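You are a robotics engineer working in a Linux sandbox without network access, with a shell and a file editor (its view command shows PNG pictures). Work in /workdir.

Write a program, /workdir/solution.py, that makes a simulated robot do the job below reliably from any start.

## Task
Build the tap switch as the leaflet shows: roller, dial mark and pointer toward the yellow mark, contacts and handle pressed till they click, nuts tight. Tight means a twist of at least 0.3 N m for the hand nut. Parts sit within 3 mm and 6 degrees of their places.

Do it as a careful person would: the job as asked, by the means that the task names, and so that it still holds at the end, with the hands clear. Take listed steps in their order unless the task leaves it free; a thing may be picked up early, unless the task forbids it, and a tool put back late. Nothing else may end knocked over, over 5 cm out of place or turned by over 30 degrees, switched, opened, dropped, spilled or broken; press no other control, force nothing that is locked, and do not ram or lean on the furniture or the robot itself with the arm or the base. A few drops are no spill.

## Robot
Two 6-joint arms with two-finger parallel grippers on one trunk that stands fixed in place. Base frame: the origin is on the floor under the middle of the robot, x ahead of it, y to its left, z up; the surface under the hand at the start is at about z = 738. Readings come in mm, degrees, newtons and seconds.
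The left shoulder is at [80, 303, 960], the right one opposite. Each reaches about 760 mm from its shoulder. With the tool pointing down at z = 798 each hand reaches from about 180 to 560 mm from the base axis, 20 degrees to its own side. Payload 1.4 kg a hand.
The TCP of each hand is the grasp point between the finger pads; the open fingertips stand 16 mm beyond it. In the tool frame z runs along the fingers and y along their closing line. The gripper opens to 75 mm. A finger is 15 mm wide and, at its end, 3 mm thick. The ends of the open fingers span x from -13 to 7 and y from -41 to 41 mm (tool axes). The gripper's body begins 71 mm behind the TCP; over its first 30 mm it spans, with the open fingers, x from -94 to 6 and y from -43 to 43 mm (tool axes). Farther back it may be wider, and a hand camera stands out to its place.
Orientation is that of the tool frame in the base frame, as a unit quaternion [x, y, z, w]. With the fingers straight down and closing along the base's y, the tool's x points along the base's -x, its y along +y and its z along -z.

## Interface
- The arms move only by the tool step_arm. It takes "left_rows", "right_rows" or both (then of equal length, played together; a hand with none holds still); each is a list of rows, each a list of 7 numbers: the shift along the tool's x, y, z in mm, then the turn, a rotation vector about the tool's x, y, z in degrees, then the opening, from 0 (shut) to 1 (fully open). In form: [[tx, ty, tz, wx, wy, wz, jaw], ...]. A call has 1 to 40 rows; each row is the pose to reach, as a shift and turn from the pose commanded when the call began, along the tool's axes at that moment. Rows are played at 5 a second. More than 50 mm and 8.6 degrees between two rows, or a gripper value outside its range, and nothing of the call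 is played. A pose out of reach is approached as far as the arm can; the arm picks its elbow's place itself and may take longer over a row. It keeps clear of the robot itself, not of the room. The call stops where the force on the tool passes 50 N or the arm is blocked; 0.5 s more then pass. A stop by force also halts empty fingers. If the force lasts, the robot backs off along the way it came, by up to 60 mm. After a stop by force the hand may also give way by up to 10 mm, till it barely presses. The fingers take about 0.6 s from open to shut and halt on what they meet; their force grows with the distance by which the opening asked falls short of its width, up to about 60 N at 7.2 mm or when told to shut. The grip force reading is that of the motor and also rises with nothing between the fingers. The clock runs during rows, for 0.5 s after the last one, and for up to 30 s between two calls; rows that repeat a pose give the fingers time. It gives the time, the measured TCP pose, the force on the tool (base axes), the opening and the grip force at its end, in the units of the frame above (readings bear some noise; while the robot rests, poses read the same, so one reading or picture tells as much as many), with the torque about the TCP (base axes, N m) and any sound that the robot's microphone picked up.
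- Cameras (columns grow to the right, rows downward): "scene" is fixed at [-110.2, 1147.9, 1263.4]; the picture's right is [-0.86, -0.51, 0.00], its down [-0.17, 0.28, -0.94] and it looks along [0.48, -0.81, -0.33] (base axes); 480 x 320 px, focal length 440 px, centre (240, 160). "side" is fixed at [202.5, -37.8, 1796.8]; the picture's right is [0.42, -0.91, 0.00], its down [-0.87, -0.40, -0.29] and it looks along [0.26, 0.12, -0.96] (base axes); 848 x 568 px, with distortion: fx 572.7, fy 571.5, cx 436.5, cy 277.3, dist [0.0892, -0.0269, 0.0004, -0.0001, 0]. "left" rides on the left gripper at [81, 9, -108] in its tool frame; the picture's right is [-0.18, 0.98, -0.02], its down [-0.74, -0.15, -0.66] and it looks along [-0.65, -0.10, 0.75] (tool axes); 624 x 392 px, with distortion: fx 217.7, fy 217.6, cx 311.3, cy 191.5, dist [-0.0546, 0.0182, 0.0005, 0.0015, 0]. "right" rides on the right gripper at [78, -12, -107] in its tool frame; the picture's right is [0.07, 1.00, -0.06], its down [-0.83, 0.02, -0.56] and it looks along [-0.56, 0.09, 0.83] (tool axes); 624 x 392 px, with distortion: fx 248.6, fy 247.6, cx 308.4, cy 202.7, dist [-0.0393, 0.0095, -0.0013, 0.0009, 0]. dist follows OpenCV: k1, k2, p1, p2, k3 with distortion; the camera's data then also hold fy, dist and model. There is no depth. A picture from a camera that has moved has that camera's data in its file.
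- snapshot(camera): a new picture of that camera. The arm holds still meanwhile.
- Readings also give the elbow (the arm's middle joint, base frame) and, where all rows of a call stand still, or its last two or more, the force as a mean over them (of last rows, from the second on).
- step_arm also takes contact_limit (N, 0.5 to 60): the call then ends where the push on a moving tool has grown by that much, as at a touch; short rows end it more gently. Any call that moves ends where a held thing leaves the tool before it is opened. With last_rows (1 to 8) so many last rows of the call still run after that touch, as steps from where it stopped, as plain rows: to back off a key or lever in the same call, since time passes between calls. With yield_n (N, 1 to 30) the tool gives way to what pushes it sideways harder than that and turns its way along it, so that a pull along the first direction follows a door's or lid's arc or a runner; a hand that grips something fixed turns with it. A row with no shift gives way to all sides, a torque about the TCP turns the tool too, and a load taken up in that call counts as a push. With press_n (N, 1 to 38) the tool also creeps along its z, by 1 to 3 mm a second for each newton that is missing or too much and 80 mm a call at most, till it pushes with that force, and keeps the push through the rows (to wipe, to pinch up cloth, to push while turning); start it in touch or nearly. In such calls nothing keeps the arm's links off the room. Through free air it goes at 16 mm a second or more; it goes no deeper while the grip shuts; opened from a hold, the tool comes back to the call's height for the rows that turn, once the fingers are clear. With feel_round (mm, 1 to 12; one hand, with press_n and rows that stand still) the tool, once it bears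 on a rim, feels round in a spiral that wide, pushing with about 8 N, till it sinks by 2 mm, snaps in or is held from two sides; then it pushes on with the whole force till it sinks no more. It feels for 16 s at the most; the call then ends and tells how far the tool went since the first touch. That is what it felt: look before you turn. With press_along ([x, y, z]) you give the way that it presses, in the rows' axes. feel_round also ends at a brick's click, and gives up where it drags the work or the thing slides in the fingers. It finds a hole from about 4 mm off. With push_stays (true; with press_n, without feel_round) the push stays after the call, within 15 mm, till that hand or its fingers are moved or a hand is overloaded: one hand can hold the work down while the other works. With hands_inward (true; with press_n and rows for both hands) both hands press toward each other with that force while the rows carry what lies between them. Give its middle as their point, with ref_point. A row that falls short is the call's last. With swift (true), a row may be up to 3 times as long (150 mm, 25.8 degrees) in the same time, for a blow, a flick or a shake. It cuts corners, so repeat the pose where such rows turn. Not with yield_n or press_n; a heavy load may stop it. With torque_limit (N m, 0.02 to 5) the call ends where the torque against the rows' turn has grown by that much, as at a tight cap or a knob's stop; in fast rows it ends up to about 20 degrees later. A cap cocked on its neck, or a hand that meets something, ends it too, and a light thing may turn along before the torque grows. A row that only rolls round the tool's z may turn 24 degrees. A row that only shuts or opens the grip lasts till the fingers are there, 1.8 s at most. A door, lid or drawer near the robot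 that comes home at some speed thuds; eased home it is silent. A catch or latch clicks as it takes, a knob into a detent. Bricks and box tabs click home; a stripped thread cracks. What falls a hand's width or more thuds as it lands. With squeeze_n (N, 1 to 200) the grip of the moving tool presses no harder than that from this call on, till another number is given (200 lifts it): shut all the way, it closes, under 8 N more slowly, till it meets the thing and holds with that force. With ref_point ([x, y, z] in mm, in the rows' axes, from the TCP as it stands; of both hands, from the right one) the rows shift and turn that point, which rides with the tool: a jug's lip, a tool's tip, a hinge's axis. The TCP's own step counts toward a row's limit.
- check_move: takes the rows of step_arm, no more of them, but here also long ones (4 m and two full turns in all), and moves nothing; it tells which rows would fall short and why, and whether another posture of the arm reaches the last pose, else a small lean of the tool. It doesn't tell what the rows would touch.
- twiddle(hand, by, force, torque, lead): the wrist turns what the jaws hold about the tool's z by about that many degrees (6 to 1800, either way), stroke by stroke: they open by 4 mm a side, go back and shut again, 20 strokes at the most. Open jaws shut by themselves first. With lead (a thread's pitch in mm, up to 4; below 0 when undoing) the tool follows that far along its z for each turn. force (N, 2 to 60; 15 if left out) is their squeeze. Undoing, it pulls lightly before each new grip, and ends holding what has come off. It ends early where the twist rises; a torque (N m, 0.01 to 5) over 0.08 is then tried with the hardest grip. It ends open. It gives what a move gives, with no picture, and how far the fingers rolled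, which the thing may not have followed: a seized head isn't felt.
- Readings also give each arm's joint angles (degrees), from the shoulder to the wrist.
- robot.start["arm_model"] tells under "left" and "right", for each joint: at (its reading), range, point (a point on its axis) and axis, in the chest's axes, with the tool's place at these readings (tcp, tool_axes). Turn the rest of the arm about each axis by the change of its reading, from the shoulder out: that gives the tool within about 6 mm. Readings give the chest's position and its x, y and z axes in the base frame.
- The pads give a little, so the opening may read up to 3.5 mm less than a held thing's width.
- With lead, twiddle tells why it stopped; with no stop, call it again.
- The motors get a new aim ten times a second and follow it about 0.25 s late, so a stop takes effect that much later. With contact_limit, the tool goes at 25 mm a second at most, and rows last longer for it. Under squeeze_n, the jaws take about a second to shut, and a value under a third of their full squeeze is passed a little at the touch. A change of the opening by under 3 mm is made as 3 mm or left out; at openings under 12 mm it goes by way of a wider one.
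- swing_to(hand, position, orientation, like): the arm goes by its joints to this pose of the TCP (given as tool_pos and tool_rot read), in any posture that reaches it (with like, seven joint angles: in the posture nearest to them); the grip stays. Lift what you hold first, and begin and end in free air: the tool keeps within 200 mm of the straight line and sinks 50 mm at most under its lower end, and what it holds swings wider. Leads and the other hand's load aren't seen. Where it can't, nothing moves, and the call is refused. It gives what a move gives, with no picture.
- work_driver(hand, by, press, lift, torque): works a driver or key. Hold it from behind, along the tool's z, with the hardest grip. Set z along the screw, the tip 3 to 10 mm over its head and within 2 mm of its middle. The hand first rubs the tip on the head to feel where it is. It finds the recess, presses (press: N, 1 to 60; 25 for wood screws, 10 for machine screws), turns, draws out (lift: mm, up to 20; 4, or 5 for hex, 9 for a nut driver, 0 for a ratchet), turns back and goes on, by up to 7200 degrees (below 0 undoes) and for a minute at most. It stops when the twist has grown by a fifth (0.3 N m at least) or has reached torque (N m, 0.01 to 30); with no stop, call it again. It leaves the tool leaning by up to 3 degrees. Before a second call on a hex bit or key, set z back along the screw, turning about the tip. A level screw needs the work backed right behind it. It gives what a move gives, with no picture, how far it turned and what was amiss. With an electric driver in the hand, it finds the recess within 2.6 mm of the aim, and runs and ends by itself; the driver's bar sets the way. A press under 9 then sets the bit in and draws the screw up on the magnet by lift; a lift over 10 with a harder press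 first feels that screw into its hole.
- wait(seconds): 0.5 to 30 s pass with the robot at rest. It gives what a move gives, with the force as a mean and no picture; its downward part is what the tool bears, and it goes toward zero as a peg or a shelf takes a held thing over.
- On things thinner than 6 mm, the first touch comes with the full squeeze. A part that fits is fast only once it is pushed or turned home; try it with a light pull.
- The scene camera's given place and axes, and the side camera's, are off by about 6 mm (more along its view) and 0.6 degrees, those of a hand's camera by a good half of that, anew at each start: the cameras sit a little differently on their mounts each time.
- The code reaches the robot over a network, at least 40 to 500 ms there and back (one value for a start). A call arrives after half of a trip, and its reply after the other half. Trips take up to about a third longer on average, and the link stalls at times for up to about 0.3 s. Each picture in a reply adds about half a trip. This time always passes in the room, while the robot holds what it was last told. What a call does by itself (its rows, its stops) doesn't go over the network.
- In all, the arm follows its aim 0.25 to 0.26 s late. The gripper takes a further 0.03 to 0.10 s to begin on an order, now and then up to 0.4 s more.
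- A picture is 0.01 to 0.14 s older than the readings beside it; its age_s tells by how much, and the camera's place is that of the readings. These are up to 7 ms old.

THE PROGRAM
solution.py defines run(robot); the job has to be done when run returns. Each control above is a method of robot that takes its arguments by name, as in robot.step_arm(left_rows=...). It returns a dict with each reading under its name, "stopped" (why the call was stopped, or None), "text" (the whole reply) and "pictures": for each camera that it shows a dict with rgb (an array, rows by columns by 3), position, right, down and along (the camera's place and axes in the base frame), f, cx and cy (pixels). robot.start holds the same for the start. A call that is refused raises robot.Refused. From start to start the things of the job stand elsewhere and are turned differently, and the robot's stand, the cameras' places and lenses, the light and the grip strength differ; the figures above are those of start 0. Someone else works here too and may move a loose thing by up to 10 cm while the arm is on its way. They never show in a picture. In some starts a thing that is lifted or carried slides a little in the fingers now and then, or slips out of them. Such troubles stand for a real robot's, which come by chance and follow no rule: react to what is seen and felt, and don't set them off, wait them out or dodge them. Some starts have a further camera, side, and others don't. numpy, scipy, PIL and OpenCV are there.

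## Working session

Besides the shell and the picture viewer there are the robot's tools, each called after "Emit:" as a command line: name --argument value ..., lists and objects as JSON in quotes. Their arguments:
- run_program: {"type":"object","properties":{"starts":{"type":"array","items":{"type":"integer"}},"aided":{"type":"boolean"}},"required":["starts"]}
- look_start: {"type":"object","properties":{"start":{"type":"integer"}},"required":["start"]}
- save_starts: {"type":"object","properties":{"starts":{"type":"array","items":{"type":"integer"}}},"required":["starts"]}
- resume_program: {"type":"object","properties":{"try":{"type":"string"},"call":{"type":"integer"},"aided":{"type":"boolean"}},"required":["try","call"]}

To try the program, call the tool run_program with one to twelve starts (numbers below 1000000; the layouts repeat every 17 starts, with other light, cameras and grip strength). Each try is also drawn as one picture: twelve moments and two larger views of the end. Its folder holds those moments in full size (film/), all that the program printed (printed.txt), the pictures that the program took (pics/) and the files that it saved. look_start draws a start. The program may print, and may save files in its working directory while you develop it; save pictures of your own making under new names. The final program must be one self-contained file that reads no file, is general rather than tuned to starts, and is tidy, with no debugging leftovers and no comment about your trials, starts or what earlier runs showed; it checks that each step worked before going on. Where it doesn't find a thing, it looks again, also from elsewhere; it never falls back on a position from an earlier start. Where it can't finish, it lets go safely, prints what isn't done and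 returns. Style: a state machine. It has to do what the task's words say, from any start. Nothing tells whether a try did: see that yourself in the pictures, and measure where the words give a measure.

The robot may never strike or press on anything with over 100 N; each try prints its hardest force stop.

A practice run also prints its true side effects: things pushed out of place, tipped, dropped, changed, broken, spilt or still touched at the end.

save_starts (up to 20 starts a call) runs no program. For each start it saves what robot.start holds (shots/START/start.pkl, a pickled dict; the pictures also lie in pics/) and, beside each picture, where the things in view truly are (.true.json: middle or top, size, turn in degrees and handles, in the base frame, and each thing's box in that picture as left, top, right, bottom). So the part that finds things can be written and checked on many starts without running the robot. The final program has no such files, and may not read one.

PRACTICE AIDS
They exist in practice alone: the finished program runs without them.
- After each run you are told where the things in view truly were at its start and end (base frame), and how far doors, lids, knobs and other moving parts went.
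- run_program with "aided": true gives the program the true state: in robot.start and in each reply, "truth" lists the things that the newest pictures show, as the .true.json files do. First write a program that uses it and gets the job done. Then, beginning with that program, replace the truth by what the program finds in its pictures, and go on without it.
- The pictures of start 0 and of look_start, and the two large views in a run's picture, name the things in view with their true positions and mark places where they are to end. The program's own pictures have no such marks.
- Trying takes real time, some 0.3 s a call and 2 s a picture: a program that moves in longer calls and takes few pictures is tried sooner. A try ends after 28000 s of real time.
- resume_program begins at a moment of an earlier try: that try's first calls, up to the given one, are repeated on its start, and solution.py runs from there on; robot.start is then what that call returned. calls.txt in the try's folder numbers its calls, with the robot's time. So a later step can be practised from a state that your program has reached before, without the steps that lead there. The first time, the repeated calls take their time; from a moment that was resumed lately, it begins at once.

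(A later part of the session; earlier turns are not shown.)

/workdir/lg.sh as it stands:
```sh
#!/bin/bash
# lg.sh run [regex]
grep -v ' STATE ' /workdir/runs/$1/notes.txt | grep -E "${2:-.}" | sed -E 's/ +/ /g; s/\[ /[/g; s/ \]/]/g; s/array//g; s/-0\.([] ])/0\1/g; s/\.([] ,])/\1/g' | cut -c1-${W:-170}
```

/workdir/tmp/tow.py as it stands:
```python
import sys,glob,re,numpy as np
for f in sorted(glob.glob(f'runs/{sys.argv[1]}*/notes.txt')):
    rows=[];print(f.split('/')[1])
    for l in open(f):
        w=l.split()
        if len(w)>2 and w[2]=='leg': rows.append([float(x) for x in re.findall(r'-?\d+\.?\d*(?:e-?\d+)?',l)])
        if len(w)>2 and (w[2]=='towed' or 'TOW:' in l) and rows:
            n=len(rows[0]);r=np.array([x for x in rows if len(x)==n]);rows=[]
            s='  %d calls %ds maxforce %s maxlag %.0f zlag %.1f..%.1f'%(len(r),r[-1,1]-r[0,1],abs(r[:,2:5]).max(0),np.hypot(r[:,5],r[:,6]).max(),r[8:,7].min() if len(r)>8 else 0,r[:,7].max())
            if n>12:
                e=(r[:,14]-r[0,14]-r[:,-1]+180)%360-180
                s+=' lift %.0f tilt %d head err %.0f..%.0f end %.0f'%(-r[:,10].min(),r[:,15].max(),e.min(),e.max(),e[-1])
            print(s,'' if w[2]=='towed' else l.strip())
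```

Emit:
run_program --starts '[214,215,216,217,218,219,220,224,226,223]'

```text
start 214: the program ran to its end; ended at 1581 s after 750 calls; force stops 0; side effects: none; picture: runs/047_start214/film.png
truly, at the start (base frame, mm): tap switch base middle [652.0, -41.0, 793.0], turned -103.0 degrees; rotor middle [582.0, 204.0, 779.0], turned 9.0 degrees; spacer middle [444.0, -332.0, 767.0], turned -2.0 degrees; spacer middle [491.0, 209.0, 767.0], turned -126.0 degrees; dial plate middle [702.0, -303.0, 762.0], turned -77.0 degrees; fixed contact middle [490.0, -106.0, 751.0], turned -25.0 degrees; fixed contact middle [435.0, -180.0, 751.0], turned 19.0 degrees; fixed contact middle [616.0, 162.0, 751.0], turned 113.0 degrees; fixed contact middle [719.0, 131.0, 751.0], turned -155.0 degrees; fixed contact middle [396.0, -391.0, 751.0], turned -94.0 degrees; fixed contact middle [540.0, 28.0, 751.0], turned 173.0 degrees; hand nut middle [463.0, 95.0, 753.0], turned -34.0 degrees; hand nut middle [479.0, 257.0, 753.0], turned -141.0 degrees; pointer handle middle [567.0, -341.0, 756.0], turned 65.0 degrees
truly, at the end (base frame, mm): tap switch base middle [329.0, 5.0, 793.0], turned 158.0 degrees; rotor middle [335.0, 18.0, 808.0], turned 158.0 degrees; spacer middle [403.0, -25.0, 796.0], turned -171.0 degrees; spacer middle [254.0, 35.0, 796.0], turned 14.0 degrees; dial plate middle [329.0, 6.0, 824.0], turned 158.0 degrees; fixed contact middle [335.0, -33.0, 785.0], turned 150.0 degrees; fixed contact middle [324.0, 43.0, 785.0], turned 153.0 degrees; fixed contact middle [359.0, 29.0, 785.0], turned -26.0 degrees; fixed contact middle [365.0, -9.0, 785.0], turned 71.0 degrees; fixed contact middle [299.0, -19.0, 785.0],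 turned 24.0 degrees; fixed contact middle [293.0, 19.0, 785.0], turned 57.0 degrees; hand nut middle [255.0, 35.0, 838.0], turned 106.0 degrees; hand nut middle [403.0, -25.0, 838.0], turned -40.0 degrees; pointer handle middle [329.0, 3.0, 844.0], turned 158.0 degrees

start 215: the program ran to its end; ended at 1471 s after 608 calls; force stops 0; side effects: none; picture: runs/047_start215/film.png
truly, at the start (base frame, mm): tap switch base middle [404.0, -116.0, 781.0], turned -4.0 degrees; rotor middle [563.0, 30.0, 768.0], turned -110.0 degrees; spacer middle [406.0, 170.0, 756.0], turned 95.0 degrees; spacer middle [590.0, 116.0, 756.0], turned 161.0 degrees; dial plate middle [640.0, -328.0, 750.0], turned -89.0 degrees; fixed contact middle [384.0, -291.0, 740.0], turned 42.0 degrees; fixed contact middle [535.0, 202.0, 740.0], turned -23.0 degrees; fixed contact middle [390.0, 221.0, 740.0], turned -168.0 degrees; fixed contact middle [584.0, -107.0, 740.0], turned -17.0 degrees; fixed contact middle [380.0, -395.0, 740.0], turned 48.0 degrees; fixed contact middle [625.0, -28.0, 740.0], turned -151.0 degrees; hand nut middle [408.0, 99.0, 742.0], turned -44.0 degrees; hand nut middle [561.0, 76.0, 742.0], turned -157.0 degrees; pointer handle middle [526.0, -286.0, 745.0], turned 25.0 degrees
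truly, at the end (base frame, mm): tap switch base middle [311.0, -2.0, 781.0], turned -60.0 degrees; rotor middle [299.0, -8.0, 797.0], turned -60.0 degrees; spacer middle [272.0, 67.0, 784.0], turned 94.0 degrees; spacer middle [350.0, -70.0, 784.0], turned -8.0 degrees; dial plate middle [311.0, -3.0, 812.0], turned -60.0 degrees; fixed contact middle [330.0, -35.0, 774.0], turned 74.0 degrees; fixed contact middle [273.0, -1.0, 774.0], turned 62.0 degrees; fixed contact middle [292.0, 32.0, 774.0], turned -126.0 degrees; fixed contact middle [330.0, 32.0, 774.0], turned 19.0 degrees; fixed contact middle [349.0, -2.0, 774.0], turned 145.0 degrees; fixed contact middle [291.0, -35.0, 774.0], turned 19.0 degrees; hand nut middle [272.0, 67.0, 826.0], turned -17.0 degrees; hand nut middle [350.0, -70.0, 826.0], turned 118.0 degrees; pointer handle middle [313.0, -1.0, 833.0], turned -60.0 degrees

start 216: the program ran to its end; ended at 1388 s after 704 calls; force stops 0; side effects: none; picture: runs/047_start216/film.png
truly, at the start (base frame, mm): tap switch base middle [547.0, -1.0, 796.0], turned -115.0 degrees; rotor middle [447.0, -216.0, 783.0], turned 177.0 degrees; spacer middle [279.0, 177.0, 771.0], turned -1.0 degrees; spacer middle [565.0, 257.0, 771.0], turned -18.0 degrees; dial plate middle [614.0, -222.0, 766.0], turned -89.0 degrees; fixed contact middle [322.0, 354.0, 755.0], turned 28.0 degrees; fixed contact middle [555.0, 369.0, 755.0], turned -150.0 degrees; fixed contact middle [363.0, -293.0, 755.0], turned 83.0 degrees; fixed contact middle [385.0, 19.0, 755.0], turned -117.0 degrees; fixed contact middle [320.0, 23.0, 755.0], turned 74.0 degrees; fixed contact middle [396.0, 124.0, 755.0], turned -49.0 degrees; hand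 nut middle [548.0, 216.0, 757.0], turned 62.0 degrees; hand nut middle [517.0, -160.0, 757.0], turned 138.0 degrees; pointer handle middle [531.0, -406.0, 760.0], turned 50.0 degrees
truly, at the end (base frame, mm): tap switch base middle [321.0, 0.0, 796.0], turned 180.0 degrees; rotor middle [321.0, 13.0, 811.0], turned 180.0 degrees; spacer middle [243.0, -1.0, 799.0], turned -13.0 degrees; spacer middle [400.0, -1.0, 799.0], turned 94.0 degrees; dial plate middle [321.0, -2.0, 826.0], turned 180.0 degrees; fixed contact middle [359.0, -1.0, 789.0], turned -157.0 degrees; fixed contact middle [340.0, 32.0, 789.0], turned 68.0 degrees; fixed contact middle [340.0, -33.0, 789.0], turned 85.0 degrees; fixed contact middle [302.0, -33.0, 789.0], turned -22.0 degrees; fixed contact middle [303.0, 32.0, 789.0], turned 33.0 degrees; fixed contact middle [284.0, 0.0, 789.0], turned -12.0 degrees; hand nut middle [399.0, -1.0, 840.0], turned -123.0 degrees; hand nut middle [244.0, 0.0, 840.0], turned -51.0 degrees; pointer handle middle [321.0, -3.0, 847.0], turned -180.0 degrees

start 217: the program ran to its end; ended at 1420 s after 667 calls; force stops 0; side effects: none; picture: runs/047_start217/film.png
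truly, at the start (base frame, mm): tap switch base middle [522.0, 26.0, 785.0], turned -93.0 degrees; rotor middle [323.0, 88.0, 773.0], turned 167.0 degrees; spacer middle [298.0, 5.0, 763.0], turned 46.0 degrees; spacer middle [509.0, 249.0, 763.0], turned -28.0 degrees; dial plate middle [587.0, -213.0, 760.0], turned -92.0 degrees; fixed contact middle [495.0, -332.0, 749.0], turned -12.0 degrees; fixed contact middle [472.0, -125.0, 749.0], turned -5.0 degrees; fixed contact middle [616.0, 95.0, 749.0], turned 87.0 degrees; fixed contact middle [326.0, 173.0, 749.0], turned -88.0 degrees; fixed contact middle [418.0, -349.0, 749.0], turned 5.0 degrees; fixed contact middle [538.0, 414.0, 749.0], turned 113.0 degrees; hand nut middle [436.0, 239.0, 751.0], turned -85.0 degrees; hand nut middle [630.0, 303.0, 751.0], turned 109.0 degrees; pointer handle middle [624.0, 169.0, 753.0], turned 94.0 degrees
truly, at the end (base frame, mm): tap switch base middle [328.0, 9.0, 785.0], turned 9.0 degrees; rotor middle [330.0, -3.0, 798.0], turned 10.0 degrees; spacer middle [260.0, -3.0, 788.0], turned 33.0 degrees; spacer middle [396.0, 19.0, 788.0], turned -49.0 degrees; dial plate middle [328.0, 8.0, 812.0], turned 9.0 degrees; fixed contact middle [349.0, -17.0, 778.0], turned 123.0 degrees; fixed contact middle [295.0, 3.0, 778.0], turned 120.0 degrees; fixed contact middle [361.0, 14.0, 778.0], turned 4.0 degrees; fixed contact middle [306.0, 34.0, 778.0], turned 23.0 degrees; fixed contact middle [316.0, -23.0, 778.0], turned -39.0 degrees; fixed contact middle [339.0, 40.0, 778.0], turned 69.0 degrees; hand nut middle [260.0, -3.0, 824.0], turned 46.0 degrees; hand nut middle [395.0, 20.0, 824.0], turned -111.0 degrees; pointer handle middle [327.0, 11.0, 830.0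], turned 9.0 degrees
PICK_UP: the fingers missed the contact

start 218: the program ran to its end; ended at 1295 s after 615 calls; force stops 0; side effects: none; picture: runs/047_start218/film.png
truly, at the start (base frame, mm): tap switch base middle [447.0, -28.0, 781.0], turned -178.0 degrees; rotor middle [433.0, 164.0, 769.0], turned 95.0 degrees; spacer middle [293.0, 233.0, 757.0], turned 177.0 degrees; spacer middle [675.0, 9.0, 757.0], turned -86.0 degrees; dial plate middle [647.0, -255.0, 754.0], turned -100.0 degrees; fixed contact middle [630.0, -93.0, 743.0], turned 133.0 degrees; fixed contact middle [430.0, 294.0, 743.0], turned -6.0 degrees; fixed contact middle [524.0, 123.0, 743.0], turned 126.0 degrees; fixed contact middle [630.0, 168.0, 743.0], turned -158.0 degrees; fixed contact middle [626.0, 12.0, 743.0], turned 86.0 degrees; fixed contact middle [521.0, 415.0, 743.0], turned 49.0 degrees; hand nut middle [465.0, -206.0, 745.0], turned 30.0 degrees; hand nut middle [375.0, -375.0, 745.0], turned -25.0 degrees; pointer handle middle [521.0, -202.0, 748.0], turned 178.0 degrees
truly, at the end (base frame, mm): tap switch base middle [338.0, 2.0, 781.0], turned 167.0 degrees; rotor middle [341.0, 14.0, 795.0], turned 167.0 degrees; spacer middle [267.0, 18.0, 784.0], turned -122.0 degrees; spacer middle [408.0, -15.0, 784.0], turned 42.0 degrees; dial plate middle [338.0, 2.0, 809.0], turned 167.0 degrees; fixed contact middle [372.0, -6.0, 774.0], turned -17.0 degrees; fixed contact middle [314.0, -24.0, 774.0], turned -82.0 degrees; fixed contact middle [328.0, 36.0, 774.0], turned 65.0 degrees; fixed contact middle [303.0, 10.0, 774.0], turned -31.0 degrees; fixed contact middle [362.0, 27.0, 774.0], turned -135.0 degrees; fixed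 contact middle [348.0, -32.0, 774.0], turned 91.0 degrees; hand nut middle [267.0, 19.0, 822.0], turned 151.0 degrees; hand nut middle [408.0, -15.0, 822.0], turned -56.0 degrees; pointer handle middle [337.0, 0.0, 828.0], turned 168.0 degrees
INSERT: the right hand lost its hold

start 219: the program ran to its end; ended at 868 s after 477 calls; force stops 0; side effects: none; picture: runs/047_start219/film.png
truly, at the start (base frame, mm): tap switch base middle [567.0, -27.0, 790.0], turned 51.0 degrees; rotor middle [451.0, 252.0, 778.0], turned -140.0 degrees; spacer middle [360.0, 90.0, 767.0], turned -174.0 degrees; spacer middle [459.0, -308.0, 767.0], turned 111.0 degrees; dial plate middle [632.0, -251.0, 763.0], turned -87.0 degrees; fixed contact middle [513.0, 177.0, 752.0], turned -87.0 degrees; fixed contact middle [353.0, 44.0, 752.0], turned 142.0 degrees; fixed contact middle [539.0, -257.0, 752.0], turned -59.0 degrees; fixed contact middle [581.0, 223.0, 752.0], turned 107.0 degrees; fixed contact middle [398.0, 197.0, 752.0], turned -43.0 degrees; fixed contact middle [732.0, 330.0, 752.0], turned -143.0 degrees; hand nut middle [555.0, 265.0, 754.0], turned -175.0 degrees; hand nut middle [641.0, 254.0, 754.0], turned 106.0 degrees; pointer handle middle [440.0, -186.0, 757.0], turned 23.0 degrees
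truly, at the end (base frame, mm): tap switch base middle [339.0, -3.0, 790.0], turned -10.0 degrees; rotor middle [336.0, -15.0, 804.0], turned -9.0 degrees; spacer middle [268.0, 8.0, 793.0], turned 179.0 degrees; spacer middle [409.0, -15.0, 793.0], turned -61.0 degrees; dial plate middle [612.0, -213.0, 761.0], turned -145.0 degrees; fixed contact middle [304.0, 3.0, 783.0], turned -38.0 degrees; fixed contact middle [326.0, 30.0, 783.0], turned -129.0 degrees; fixed contact middle [316.0, -30.0, 783.0], turned -57.0 degrees; fixed contact middle [351.0, -35.0, 783.0], turned 68.0 degrees; fixed contact middle [361.0, 24.0, 783.0], turned 46.0 degrees; fixed contact middle [373.0, -8.0, 783.0], turned 173.0 degrees; hand nut middle [555.0, 265.0, 754.0], turned -175.0 degrees; hand nut middle [641.0, 254.0, 754.0], turned 106.0 degrees; pointer handle middle [440.0, -186.0, 757.0], turned 23.0 degrees
SET_DOWN: the right hand lost its hold
Not done: 1 x dial plate not fitted.
Not done: 2 x hand nut not fitted.
Not done: 1 x handle not fitted.

start 220: the program ran to its end; ended at 1536 s after 703 calls; force stops 0; side effects: none; picture: runs/047_start220/film.png
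truly, at the start (base frame, mm): tap switch base middle [521.0, -30.0, 788.0], turned -91.0 degrees; rotor middle [603.0, 156.0, 775.0], turned 177.0 degrees; spacer middle [656.0, -65.0, 763.0], turned -163.0 degrees; spacer middle [382.0, 43.0, 763.0], turned -94.0 degrees; dial plate middle [592.0, -314.0, 758.0], turned -108.0 degrees; fixed contact middle [402.0, 119.0, 747.0], turned -177.0 degrees; fixed contact middle [480.0, 275.0, 747.0], turned -125.0 degrees; fixed contact middle [551.0, 111.0, 747.0], turned 57.0 degrees; fixed contact middle [542.0, 335.0, 747.0], turned -139.0 degrees; fixed contact middle [685.0, 20.0, 747.0], turned 135.0 degrees; fixed contact middle [542.0, 247.0, 747.0], turned 15.0 degrees; hand nut middle [419.0, 0.0, 749.0], turned -26.0 degrees; hand nut middle [508.0, -222.0, 749.0], turned -90.0 degrees; pointer handle middle [460.0, -191.0, 752.0], turned -7.0 degrees
truly, at the end (base frame, mm): tap switch base middle [319.0, -5.0, 788.0], turned -12.0 degrees; rotor middle [317.0, -18.0, 804.0], turned -12.0 degrees; spacer middle [397.0, -21.0, 791.0], turned -36.0 degrees; spacer middle [243.0, 11.0, 791.0], turned -77.0 degrees; dial plate middle [320.0, -4.0, 819.0], turned -12.0 degrees; fixed contact middle [307.0, 31.0, 781.0], turned 46.0 degrees; fixed contact middle [282.0, 3.0, 781.0], turned 57.0 degrees; fixed contact middle [357.0, -13.0, 781.0], turned 41.0 degrees; fixed contact middle [345.0, 23.0, 781.0], turned 80.0 degrees; fixed contact middle [331.0, -41.0, 781.0], turned -18.0 degrees; fixed contact middle [294.0, -33.0, 781.0], turned 40.0 degrees; hand nut middle [243.0, 11.0, 832.0], turned 60.0 degrees; hand nut middle [396.0, -21.0, 832.0], turned 61.0 degrees; pointer handle middle [320.0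, -3.0, 839.0], turned -11.0 degrees

start 224: the program ran to its end; ended at 1431 s after 656 calls; force stops 0; side effects: none; picture: runs/047_start224/film.png
truly, at the start (base frame, mm): tap switch base middle [576.0, 246.0, 776.0], turned -92.0 degrees; rotor middle [482.0, 408.0, 764.0], turned 97.0 degrees; spacer middle [614.0, 382.0, 752.0], turned -177.0 degrees; spacer middle [499.0, -73.0, 752.0], turned 135.0 degrees; dial plate middle [687.0, -111.0, 749.0], turned -87.0 degrees; fixed contact middle [568.0, -187.0, 738.0], turned 70.0 degrees; fixed contact middle [469.0, 359.0, 738.0], turned 55.0 degrees; fixed contact middle [655.0, 420.0, 738.0], turned -37.0 degrees; fixed contact middle [610.0, -66.0, 738.0], turned 10.0 degrees; fixed contact middle [531.0, 397.0, 738.0], turned -85.0 degrees; fixed contact middle [504.0, -200.0, 738.0], turned -55.0 degrees; hand nut middle [520.0, 443.0, 740.0], turned 66.0 degrees; hand nut middle [395.0, 407.0, 740.0], turned 166.0 degrees; pointer handle middle [380.0, 72.0, 743.0], turned 56.0 degrees
truly, at the end (base frame, mm): tap switch base middle [323.0, 0.0, 776.0], turned -139.0 degrees; rotor middle [315.0, 9.0, 790.0], turned -139.0 degrees; spacer middle [378.0, 46.0, 779.0], turned -167.0 degrees; spacer middle [268.0, -46.0, 779.0], turned 176.0 degrees; dial plate middle [323.0, -1.0, 804.0], turned -140.0 degrees; fixed contact middle [329.0, -34.0, 769.0], turned 41.0 degrees; fixed contact middle [290.0, 12.0, 769.0], turned -76.0 degrees; fixed contact middle [356.0, -11.0, 769.0], turned 178.0 degrees; fixed contact middle [349.0, 23.0, 769.0], turned -124.0 degrees; fixed contact middle [316.0, 34.0, 769.0], turned 8.0 degrees; fixed contact middle [296.0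, -22.0, 769.0], turned 101.0 degrees; hand nut middle [377.0, 47.0, 816.0], turned 117.0 degrees; hand nut middle [268.0, -46.0, 816.0], turned -101.0 degrees; pointer handle middle [324.0, -1.0, 822.0], turned -139.0 degrees

start 226: the program ran to its end; ended at 1715 s after 836 calls; force stops 0; side effects: none; picture: runs/047_start226/film.png
truly, at the start (base frame, mm): tap switch base middle [582.0, 60.0, 788.0], turned -68.0 degrees; rotor middle [649.0, 255.0, 775.0], turned 162.0 degrees; spacer middle [395.0, -193.0, 764.0], turned -131.0 degrees; spacer middle [445.0, 84.0, 764.0], turned 36.0 degrees; dial plate middle [660.0, -230.0, 760.0], turned -80.0 degrees; fixed contact middle [538.0, -139.0, 749.0], turned 138.0 degrees; fixed contact middle [685.0, 161.0, 749.0], turned -80.0 degrees; fixed contact middle [511.0, 259.0, 749.0], turned 3.0 degrees; fixed contact middle [458.0, 189.0, 749.0], turned -128.0 degrees; fixed contact middle [450.0, -116.0, 749.0], turned -9.0 degrees; fixed contact middle [409.0, 368.0, 749.0], turned -88.0 degrees; hand nut middle [419.0, 258.0, 751.0], turned 161.0 degrees; hand nut middle [550.0, -242.0, 751.0], turned -89.0 degrees; pointer handle middle [412.0, -35.0, 754.0], turned 153.0 degrees
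truly, at the end (base frame, mm): tap switch base middle [328.0, -3.0, 788.0], turned -164.0 degrees; rotor middle [324.0, 9.0, 802.0], turned -163.0 degrees; spacer middle [258.0, -22.0, 790.0], turned -143.0 degrees; spacer middle [398.0, 16.0, 790.0], turned -163.0 degrees; dial plate middle [328.0, -4.0, 816.0], turned -164.0 degrees; fixed contact middle [362.0, 7.0, 781.0], turned -93.0 degrees; fixed contact middle [353.0, -28.0, 781.0], turned -100.0 degrees; fixed contact middle [303.0, 22.0, 781.0], turned 25.0 degrees; fixed contact middle [337.0, 31.0, 781.0], turned -104.0 degrees; fixed contact middle [319.0, -37.0, 781.0], turned -26.0 degrees; fixed contact middle [294.0, -13.0, 781.0], turned 65.0 degrees; hand nut middle [258.0, -23.0, 829.0], turned 100.0 degrees; hand nut middle [398.0, 17.0, 829.0], turned 86.0 degrees; pointer handle middle [329.0, -5.0, 835.0], turned -164.0 degrees

start 223: the program ran to its end; ended at 1542 s after 647 calls; force stops 0; side effects: none; picture: runs/047_start223/film.png
truly, at the start (base frame, mm): tap switch base middle [539.0, -63.0, 781.0], turned -109.0 degrees; rotor middle [412.0, 217.0, 768.0], turned 58.0 degrees; spacer middle [405.0, 97.0, 757.0], turned 156.0 degrees; spacer middle [528.0, 157.0, 757.0], turned -156.0 degrees; dial plate middle [590.0, -295.0, 752.0], turned -91.0 degrees; fixed contact middle [414.0, 12.0, 741.0], turned 16.0 degrees; fixed contact middle [610.0, 87.0, 741.0], turned -142.0 degrees; fixed contact middle [451.0, 260.0, 741.0], turned 106.0 degrees; fixed contact middle [523.0, 280.0, 741.0], turned -122.0 degrees; fixed contact middle [565.0, 216.0, 741.0], turned 92.0 degrees; fixed contact middle [462.0, 374.0, 741.0], turned 152.0 degrees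; hand nut middle [395.0, 279.0, 744.0], turned -36.0 degrees; hand nut middle [378.0, -65.0, 744.0], turned 3.0 degrees; pointer handle middle [410.0, -292.0, 747.0], turned 130.0 degrees
truly, at the end (base frame, mm): tap switch base middle [337.0, 5.0, 781.0], turned 156.0 degrees; rotor middle [342.0, 17.0, 796.0], turned 157.0 degrees; spacer middle [268.0, 34.0, 784.0], turned 145.0 degrees; spacer middle [406.0, -25.0, 784.0], turned -12.0 degrees; dial plate middle [337.0, 3.0, 810.0], turned 156.0 degrees; fixed contact middle [332.0, 41.0, 774.0], turned 17.0 degrees; fixed contact middle [366.0, 26.0, 774.0], turned 178.0 degrees; fixed contact middle [303.0, 19.0, 774.0], turned 22.0 degrees; fixed contact middle [307.0, -17.0, 774.0], turned 3.0 degrees; fixed contact middle [341.0, -32.0, 774.0], turned -18.0 degrees; fixed contact middle [370.0, -10.0, 774.0], turned 141.0 degrees; hand nut middle [405.0, -25.0, 823.0], turned -94.0 degrees; hand nut middle [268.0, 35.0, 823.0], turned -39.0 degrees; pointer handle middle [336.0, 3.0, 830.0], turned 157.0 degrees
```

```bash
cd /workdir && python3 tmp/tow.py 047 | grep -v "^047" | cut -c1-110; W=200 ./lg.sh 047_start219 . | tail -n 22
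```

```text
  33 calls 27s maxforce [ 5.9  3.1 14.8] maxlag 6 zlag -1.9..0.0 
  25 calls 20s maxforce [11.4  5.3 18.2] maxlag 8 zlag -3.0..-1.2 
  39 calls 32s maxforce [14.2  8.5 23.3] maxlag 9 zlag -3.5..1.9 
  32 calls 31s maxforce [ 2.9  1.8 15.3] maxlag 4 zlag -4.2..-2.4 
  29 calls 23s maxforce [ 4.4 11.6 10.4] maxlag 5 zlag -1.6..1.6 
  38 calls 30s maxforce [10.3  9.3 23.5] maxlag 7 zlag -3.6..1.0 
  36 calls 30s maxforce [ 9.3 11.  11.2] maxlag 6 zlag -1.5..3.8 
  28 calls 22s maxforce [ 3.   5.2 10.3] maxlag 3 zlag -0.5..1.2 
  38 calls 30s maxforce [11.4  8.4 21.8] maxlag 8 zlag -2.8..0.9 
  27 calls 20s maxforce [ 3.   5.1 10.5] maxlag 4 zlag -1.6..1.5 
  36 calls 27s maxforce [ 9.6  8.2 21.2] maxlag 8 zlag -2.8..0.9 
  33 calls 29s maxforce [ 6.2 10.9 10.6] maxlag 6 zlag -1.2..3.0 
  29 calls 25s maxforce [ 2.8  6.5 11.3] maxlag 6 zlag -2.1..1.0 
  30 calls 30s maxforce [ 8.8  7.2 18.5] maxlag 4 zlag -1.7..0.3 
  28 calls 29s maxforce [ 3.   0.8 13.6] maxlag 3 zlag -1.8..0.6 
  28 calls 22s maxforce [ 3.4  5.  10.2] maxlag 6 zlag -1.0..1.9 
  32 calls 26s maxforce [ 5.   2.1 15.5] maxlag 6 zlag -2.8..2.4 
  36 calls 28s maxforce [ 8.2  9.7 11.5] maxlag 6 zlag -2.4..3.8 
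  31 calls 24s maxforce [ 6.2  5.9 17.7] maxlag 6 zlag -2.6..0.8 
436 785s lower -2.4 [0.6 -0.7 1.1 -0.2 0 -0.1]
437 786s lower -3 [0.3 -0.2 1.1 -0.1 0 0]
437 786s tried 0 [0.3 -0.2 1.1 -0.1 0 0]
440 789s cling spacer 28.5 100.0 89.2 [ov73]
440 789s seated spacer 98.6 65.1 [0.1 0 -0.7 0.3 0.2 0.8] [ov74]
443 802s right dial plate Nudge 5.2 70.6 36.6 [621.8 -250.4 758.5] [5.6 -2.4 -2.8 0.5 -0.5 0] [ov75]
449 815s dial plate [(1.19, ([617, -234, 759]), 1.0)]
451 820s right dial plate Move 2.2 66.4 34.4 [616.9 -234.7 758] [0.1 -1 -0.7 0.1 -0.3 -0.1] [ov76]
452 822s down [-0.4 0.6 0.8 -0.1 -0.3 0.1]
453 824s gripped 34.5 34.8 [0 1.2 0 0 -0.3 0.2]
454 826s PRINT SET_DOWN: the right hand lost its hold
462 837s dial plate [(1.2, ([603, -215, 757]), 1.0)]
464 842s inspected dial plate 88.0 [602.4 -212.6 756.7] [-0.2 2.1 -0.6 -0.1 -0.1 0.1]
466 846s inspected dial plate 88.5 [602.1 -211.7 756.7] [-0.4 0.9 0 0 0 0.1]
468 849s inspected dial plate 87.0 [602.4 -212 757] [0.3 -0.3 0.2 0 0 0]
470 853s inspected dial plate 87.1 [602.7 -212.7 757.4] [0.3 -0.7 0.4 0 -0.1 -0.1]
472 857s inspected dial plate 87.4 [602.7 -212.8 757] [0 -0.2 -0.4 0.1 0 -0.1]
474 861s inspected dial plate 87.3 [602.5 -212.8 757.1] [-0.1 0.1 0.1 -0.1 0 0]
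474 861s PRINT Not done: 1 x dial plate not fitted.
474 861s PRINT Not done: 2 x hand nut not fitted.
474 861s PRINT Not done: 1 x handle not fitted.
477 868s cpu 56.9 MB 288
```

```bash
cd /workdir && sed -n 1,200p src/i_plan.py
```

```text
# ---------------------------------------------------------------- planning

PLAY = 7.0  # room between an open finger and the part
LAST_RESORT = 100.0  # the cost of a move that is made only if there is no other
WORK_PLACE = np.array([325.0, 0.0])  # where both hands reach all over the base from straight above


@dataclass
class Move:
    """A hand takes hold of a part and brings it along a way of poses."""
    cost: float
    arm: Arm = None
    part: Part = None
    grasp: np.ndarray = None  # the tool's pose in the part's frame
    width: float = 0.0
    way: list = ()
    seat: np.ndarray = None  # the pose on the base where the way ends, if it does
    sweep: float = 0.0  # how far the hand can roll from its grasp
    hold: "Move" = None  # how the other hand meanwhile holds the base down

    @property
    def tool(self):
        return self.way[0] @ self.grasp

    def follow(self, displacement):
        self.way[0] = displacement @ self.way[0]


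@dataclass
class Nudge:
    """Shut fingers, led through the tool poses, pull a part over the table to about the outcome."""
    cost: float
    arm: Arm
    part: Part
    tools: np.ndarray
    outcome: np.ndarray

    @property
    def tool(self):
        return self.tools[0]

    def follow(self, displacement):
        self.tools = drawn_in(self.arm, displacement @ self.tools)


def cheapest(moves):
    return min(moves, key=lambda move: move.cost, default=Move(np.inf))


def first_possible(moves, otherwise=Move(np.inf)):
    return next((move for move in moves if move.cost < np.inf), otherwise)


def effort(arm, tools, openings, relief, step=8, margins=(3, 9)):
    """How awkward each pose of the tool is: infinite if it is out of reach or would touch something."""
    costs = np.full(tools.shape[:-2], np.inf)
    downward = tools[..., 2, 2] < -0.5
    tools, openings = tools[downward], np.broadcast_to(np.round(openings), downward.shape)[downward]
    leeway = np.minimum(arm.solve(tools)[1], arm.solve(shift(z=25) @ tools)[1] + 2)
    prices = np.where(leeway > 2, 1 / np.maximum(leeway, 2) + 0.5 * (1 + tools[:, 2, 2]), np.inf)
    mishaps = sum((length(tools[:, :3, 3] - T[:3, 3]) < 15) & (abs(tools - T)[:, :3, :3].max((1, 2)) < 0.3)
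                  for T in arm.mishaps)
    prices += np.where(mishaps < 3, 1.5 * mishaps, np.inf)
    for opening in np.unique(openings):
        chosen = np.flatnonzero((openings == opening) & np.isfinite(prices))
        for some in np.array_split(chosen, 1 + len(chosen) // 150):
            points = apply(tools[some], arm.cloud(opening, step))
            prices[some] += np.select([~relief.clear(points, margin) for margin in margins], [np.inf, 0.5])
    costs[downward] = prices
    return costs


def push_effort(arm, tools):
    """A hard push is commanded far beyond the tool's pose. It is awkward if that comes too near the trunk."""
    aims = chain(arm.mount, pushing(arm.mount, arm.solve(tools)[0], -PUSHES[-1] * Z))[-1]
    return np.maximum(TRUNK[:, 0].max() - apply(aims, arm.cloud(20, 30))[..., 0].min(-1), 0) / 50


def eased(tools, most):
    """Tool poses with the gripper's heel raised off the table; the held part leans by that angle, up to the most."""
    excess = np.clip(np.degrees(np.arcsin(np.clip(tools[..., 2, 0], -1, 1))) - 36, 0, most)
    return tools @ shift(*PINCH) @ rot("y", -excess) @ shift(*-PINCH)


def drawn_in(arm, tools):
    """Once the arm may stretch fully, tool poses that are a little too far are drawn in till it reaches them."""
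    tools, inward = tools.copy(), unit((arm.mount - tools)[..., :3, 3] * (1, 1, 0))
    for _ in range(15 * arm.may_stretch):
        tools[..., :3, 3] += 2 * inward * (arm.solve(tools)[1] < 2.5)[..., None]
    return tools


class Router:
    """Finds the cheapest chain of moves that fits a part of one kind, setting it down in between where need be.

    A hold is an arm with one of the kind's grasps. For each hold, `onward` is the cost of all that follows."""

    def __init__(self, bench, arms, kind, base_pose, reserved=()):
        self.bench, self.arms, self.kind, self.base_pose, self.reserved = bench, arms, kind, base_pose, reserved
        taken = [part.seat[:3, 3] for part in bench.fitted(kind)]
        seats = np.vstack([kind.twins(s) for s in kind.seats if all(length(s[:3, 3] - t) > 10 for t in taken)])
        relief = Relief(bench.table, []) if reserved else bench.relief()
        costs = self.holds(base_pose @ seats, relief) + np.tile(kind.drawbacks, len(arms))
        costs = np.maximum(costs, self.holds(shift(z=kind.entry) @ base_pose @ seats, relief))
        costs[:, np.tile(kind.grasps[:, 2, 2] > -0.99, len(arms))] = np.inf  # parts are fitted from straight above
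        for arm, own in zip(arms, np.hsplit(costs, len(arms))) if kind.clicks else ():
            own[own < np.inf] += push_effort(arm, (base_pose @ seats[:, None] @ kind.grasps)[own < np.inf])
        self.onward, self.seats = costs.min(0), list(seats[costs.argmin(0)])
        self.goals = base_pose @ seats[costs.argmin(0)]

    def holds(self, poses, relief, lean=0, **options):
        """The cost of each hold at each pose of a part."""
        tools = eased(poses[:, None] @ self.kind.grasps, lean)
        tools[abs(tools[..., 2, 1]) > 0.27] = np.eye(4)  # the jaws have to close about level
        return np.hstack([effort(arm, tools, self.kind.widths + 2 * PLAY, relief, **options) for arm in self.arms])

    def spots(self, relief):
        """The roomiest spot in each field of the table."""
        fields = np.mgrid[260:590:10, -450:450:10].reshape(2, 3, 11, 6, 15).transpose(1, 3, 2, 4, 0).reshape(18, -1, 2)
        room = np.minimum(relief.room(fields), 130) - 0.05 * length(fields - fields.mean(1, keepdims=True))
        return fields[np.arange(18), room.argmax(1)][room.max(1) > 45]

    def add_stopovers(self):
        """Also considers setting the part down on the way. While room is reserved, it has to be set down."""
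        heightened = [(shape, shift(z=12) @ T) for shape, T in self.bench.things()]  # there is room to keep well clear
        kind, relief = self.kind, self.bench.relief(extra=[*self.reserved, *heightened])
        stops, putting, taking = [], [], []
        for (x, y), rest in itertools.product(self.spots(relief), kind.rests[:2] if kind.is_round else [UPRIGHT]):
            poses = shift(x, y, self.bench.table) @ rot("z", TURNS) @ shift(*-point(rest, kind.shape.middle)[:2]) @ rest
            crowding = np.select([~relief.clear(apply(poses, kind.skin), margin) for margin in (24, 44)], [np.inf, 0.3])
            put, take = (self.holds(poses, relief, lean, step=20, margins=(12, 24)) for lean in (9, 0))
            take = take + np.tile(kind.drawbacks, len(self.arms))
            stops.append(poses)
            putting.append(put + crowding[:, None] + length((x, y) - WORK_PLACE) / 2000)
            taking.append(take if len(kind.twins(rest)) == 1 else np.broadcast_to(take.min(0), take.shape))
        if stops:
            stops, putting, taking = np.vstack(stops), np.vstack(putting), np.vstack(taking)
            onward = self.onward
            for _ in range(4):
                detours = 1 + putting + (taking + onward).min(1, keepdims=True)
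                onward = np.minimum(self.onward, detours.min(0))
            for hold in np.flatnonzero((onward < self.onward) | bool(self.reserved)):
                stop = detours[:, hold].argmin()
                self.onward[hold], self.goals[hold], self.seats[hold] = detours[stop, hold], stops[stop], None

    def first_move(self, part):
        kind, poses = self.kind, self.kind.twins(part.pose)
        costs = self.holds(poses, self.bench.relief([part])) + np.tile(kind.drawbacks, len(self.arms)) + self.onward
        costs += length(self.goals[:, :3, 3] - part.pose[:3, 3]) / 2000
        costs -= np.hstack([(poses[:, None] @ kind.grasps)[..., :3, 0] @ arm.pose[:3, 0] / 20 for arm in self.arms])
        twin, hold = np.unravel_index(costs.argmin(), costs.shape)
        arm, grasp = divmod(hold, len(kind.grasps))
        return Move(costs[twin, hold], self.arms[arm], part, kind.grasps[grasp], kind.widths[grasp],
                    [poses[twin], self.goals[hold]], self.seats[hold])

    def remoteness(self, T):
        """How far the nearest grasp of a part is from the nearer shoulder."""
        pinches = point(T @ self.kind.grasps, PINCH)
        return min(length((pinches - arm.mount[:3, 3])[:, :2]).min() for arm in self.arms)

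    def nudge(self, part):
        """A pull with shut fingers that leaves a part better placed: nearer, freer or, for the plate, turned."""
        kind, T, table, moves = self.kind, part.pose, self.bench.table, []
        is_plate, stretched = kind is self.bench.kinds.plate, self.arms[0].may_stretch
        relief = lane = self.bench.relief([part])
        pulls = [(kind.shape.middle, shift(*step) @ T) for r in (40, 75) for step in circle(r, 0, n=12)]
        if is_plate:
            lane = Relief(table, self.bench.things([part]))
            pulls = [(70 * end * X, T @ shift(-14 * end) @ rot("z", turn) @ shift(14 * end))
                     for end in (-1, 1) for turn in (-60, -40, 40, 60)]
        for hook, after in pulls:
            on_table = after[0, 3] > min(T[0, 3], 280) and abs(after[1, 3]) < max(abs(T[1, 3]), 420)
            if not (on_table and lane.clear(apply(between(T, after, 4), kind.skin), 2).all()):
                continue
            start, pull = point(T, hook), point(after, hook) - point(T, hook)
            skin = apply(T, kind.skin) - start
            rim = -(skin @ unit(pull))[abs(np.cross(skin, unit(pull))[:, 2]) < 9].min()
            start[2] = max(start[2] + skin[:, 2].min(), table + 0.7 * min(np.ptp(skin[:, 2]), 24))
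            afterward = (self.holds(kind.twins(after), relief) + self.onward).min()
            if stretched and self.remoteness(after) < max(self.remoteness(T) - 15, 560):  # a step on the way at least
                afterward = min(afterward, LAST_RESORT + self.remoteness(after) / 30)
            for arm, behind in itertools.product(self.arms, (18, 10, 2, -6) if stretched or is_plate else [18]):
                track = np.linspace(start - unit(pull) * (rim + behind), start + pull - unit(pull) * (rim + 4), 4)
                turns = rot("y", -np.r_[10:40:10, 41.5:60:3][:, None]) @ DOWN @ rot("z", [-90, 0, 90]) @ shift(*-PINCH)
                wanted = (shift(*track.T) @ rot("z", heading(track - arm.mount[:3, 3])))[:, None, None] @ turns
                tools = drawn_in(arm, wanted)
                costs = effort(arm, tools, 0, relief, 12) + length((tools - wanted)[..., :3, 3]) / 3
                costs += np.maximum(-tools[..., :3, 0] @ unit(pull), 0)  # the fingers' slanted edge pushes outward
                roll = costs.min(1).max(0).argmin()
                cost = costs.min(1).max(0)[roll] + afterward - behind / 10 + length(track[-1] - arm.mount[:3, 3]) / 100
                moves.append(Nudge(cost, arm, part, tools[range(4), costs[:, :, roll].argmin(1), roll], after))
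        return cheapest(moves)


def plan_press(bench, arms, part):
    """The best way to put shut fingers on top of a fitted part."""
    T, moves = bench.base.pose @ part.seat, []
    grasps = shift(z=part.kind.shape.corners[:, 2].max() + FINGERTIP) @ DOWN @ rot("z", TURNS)
```

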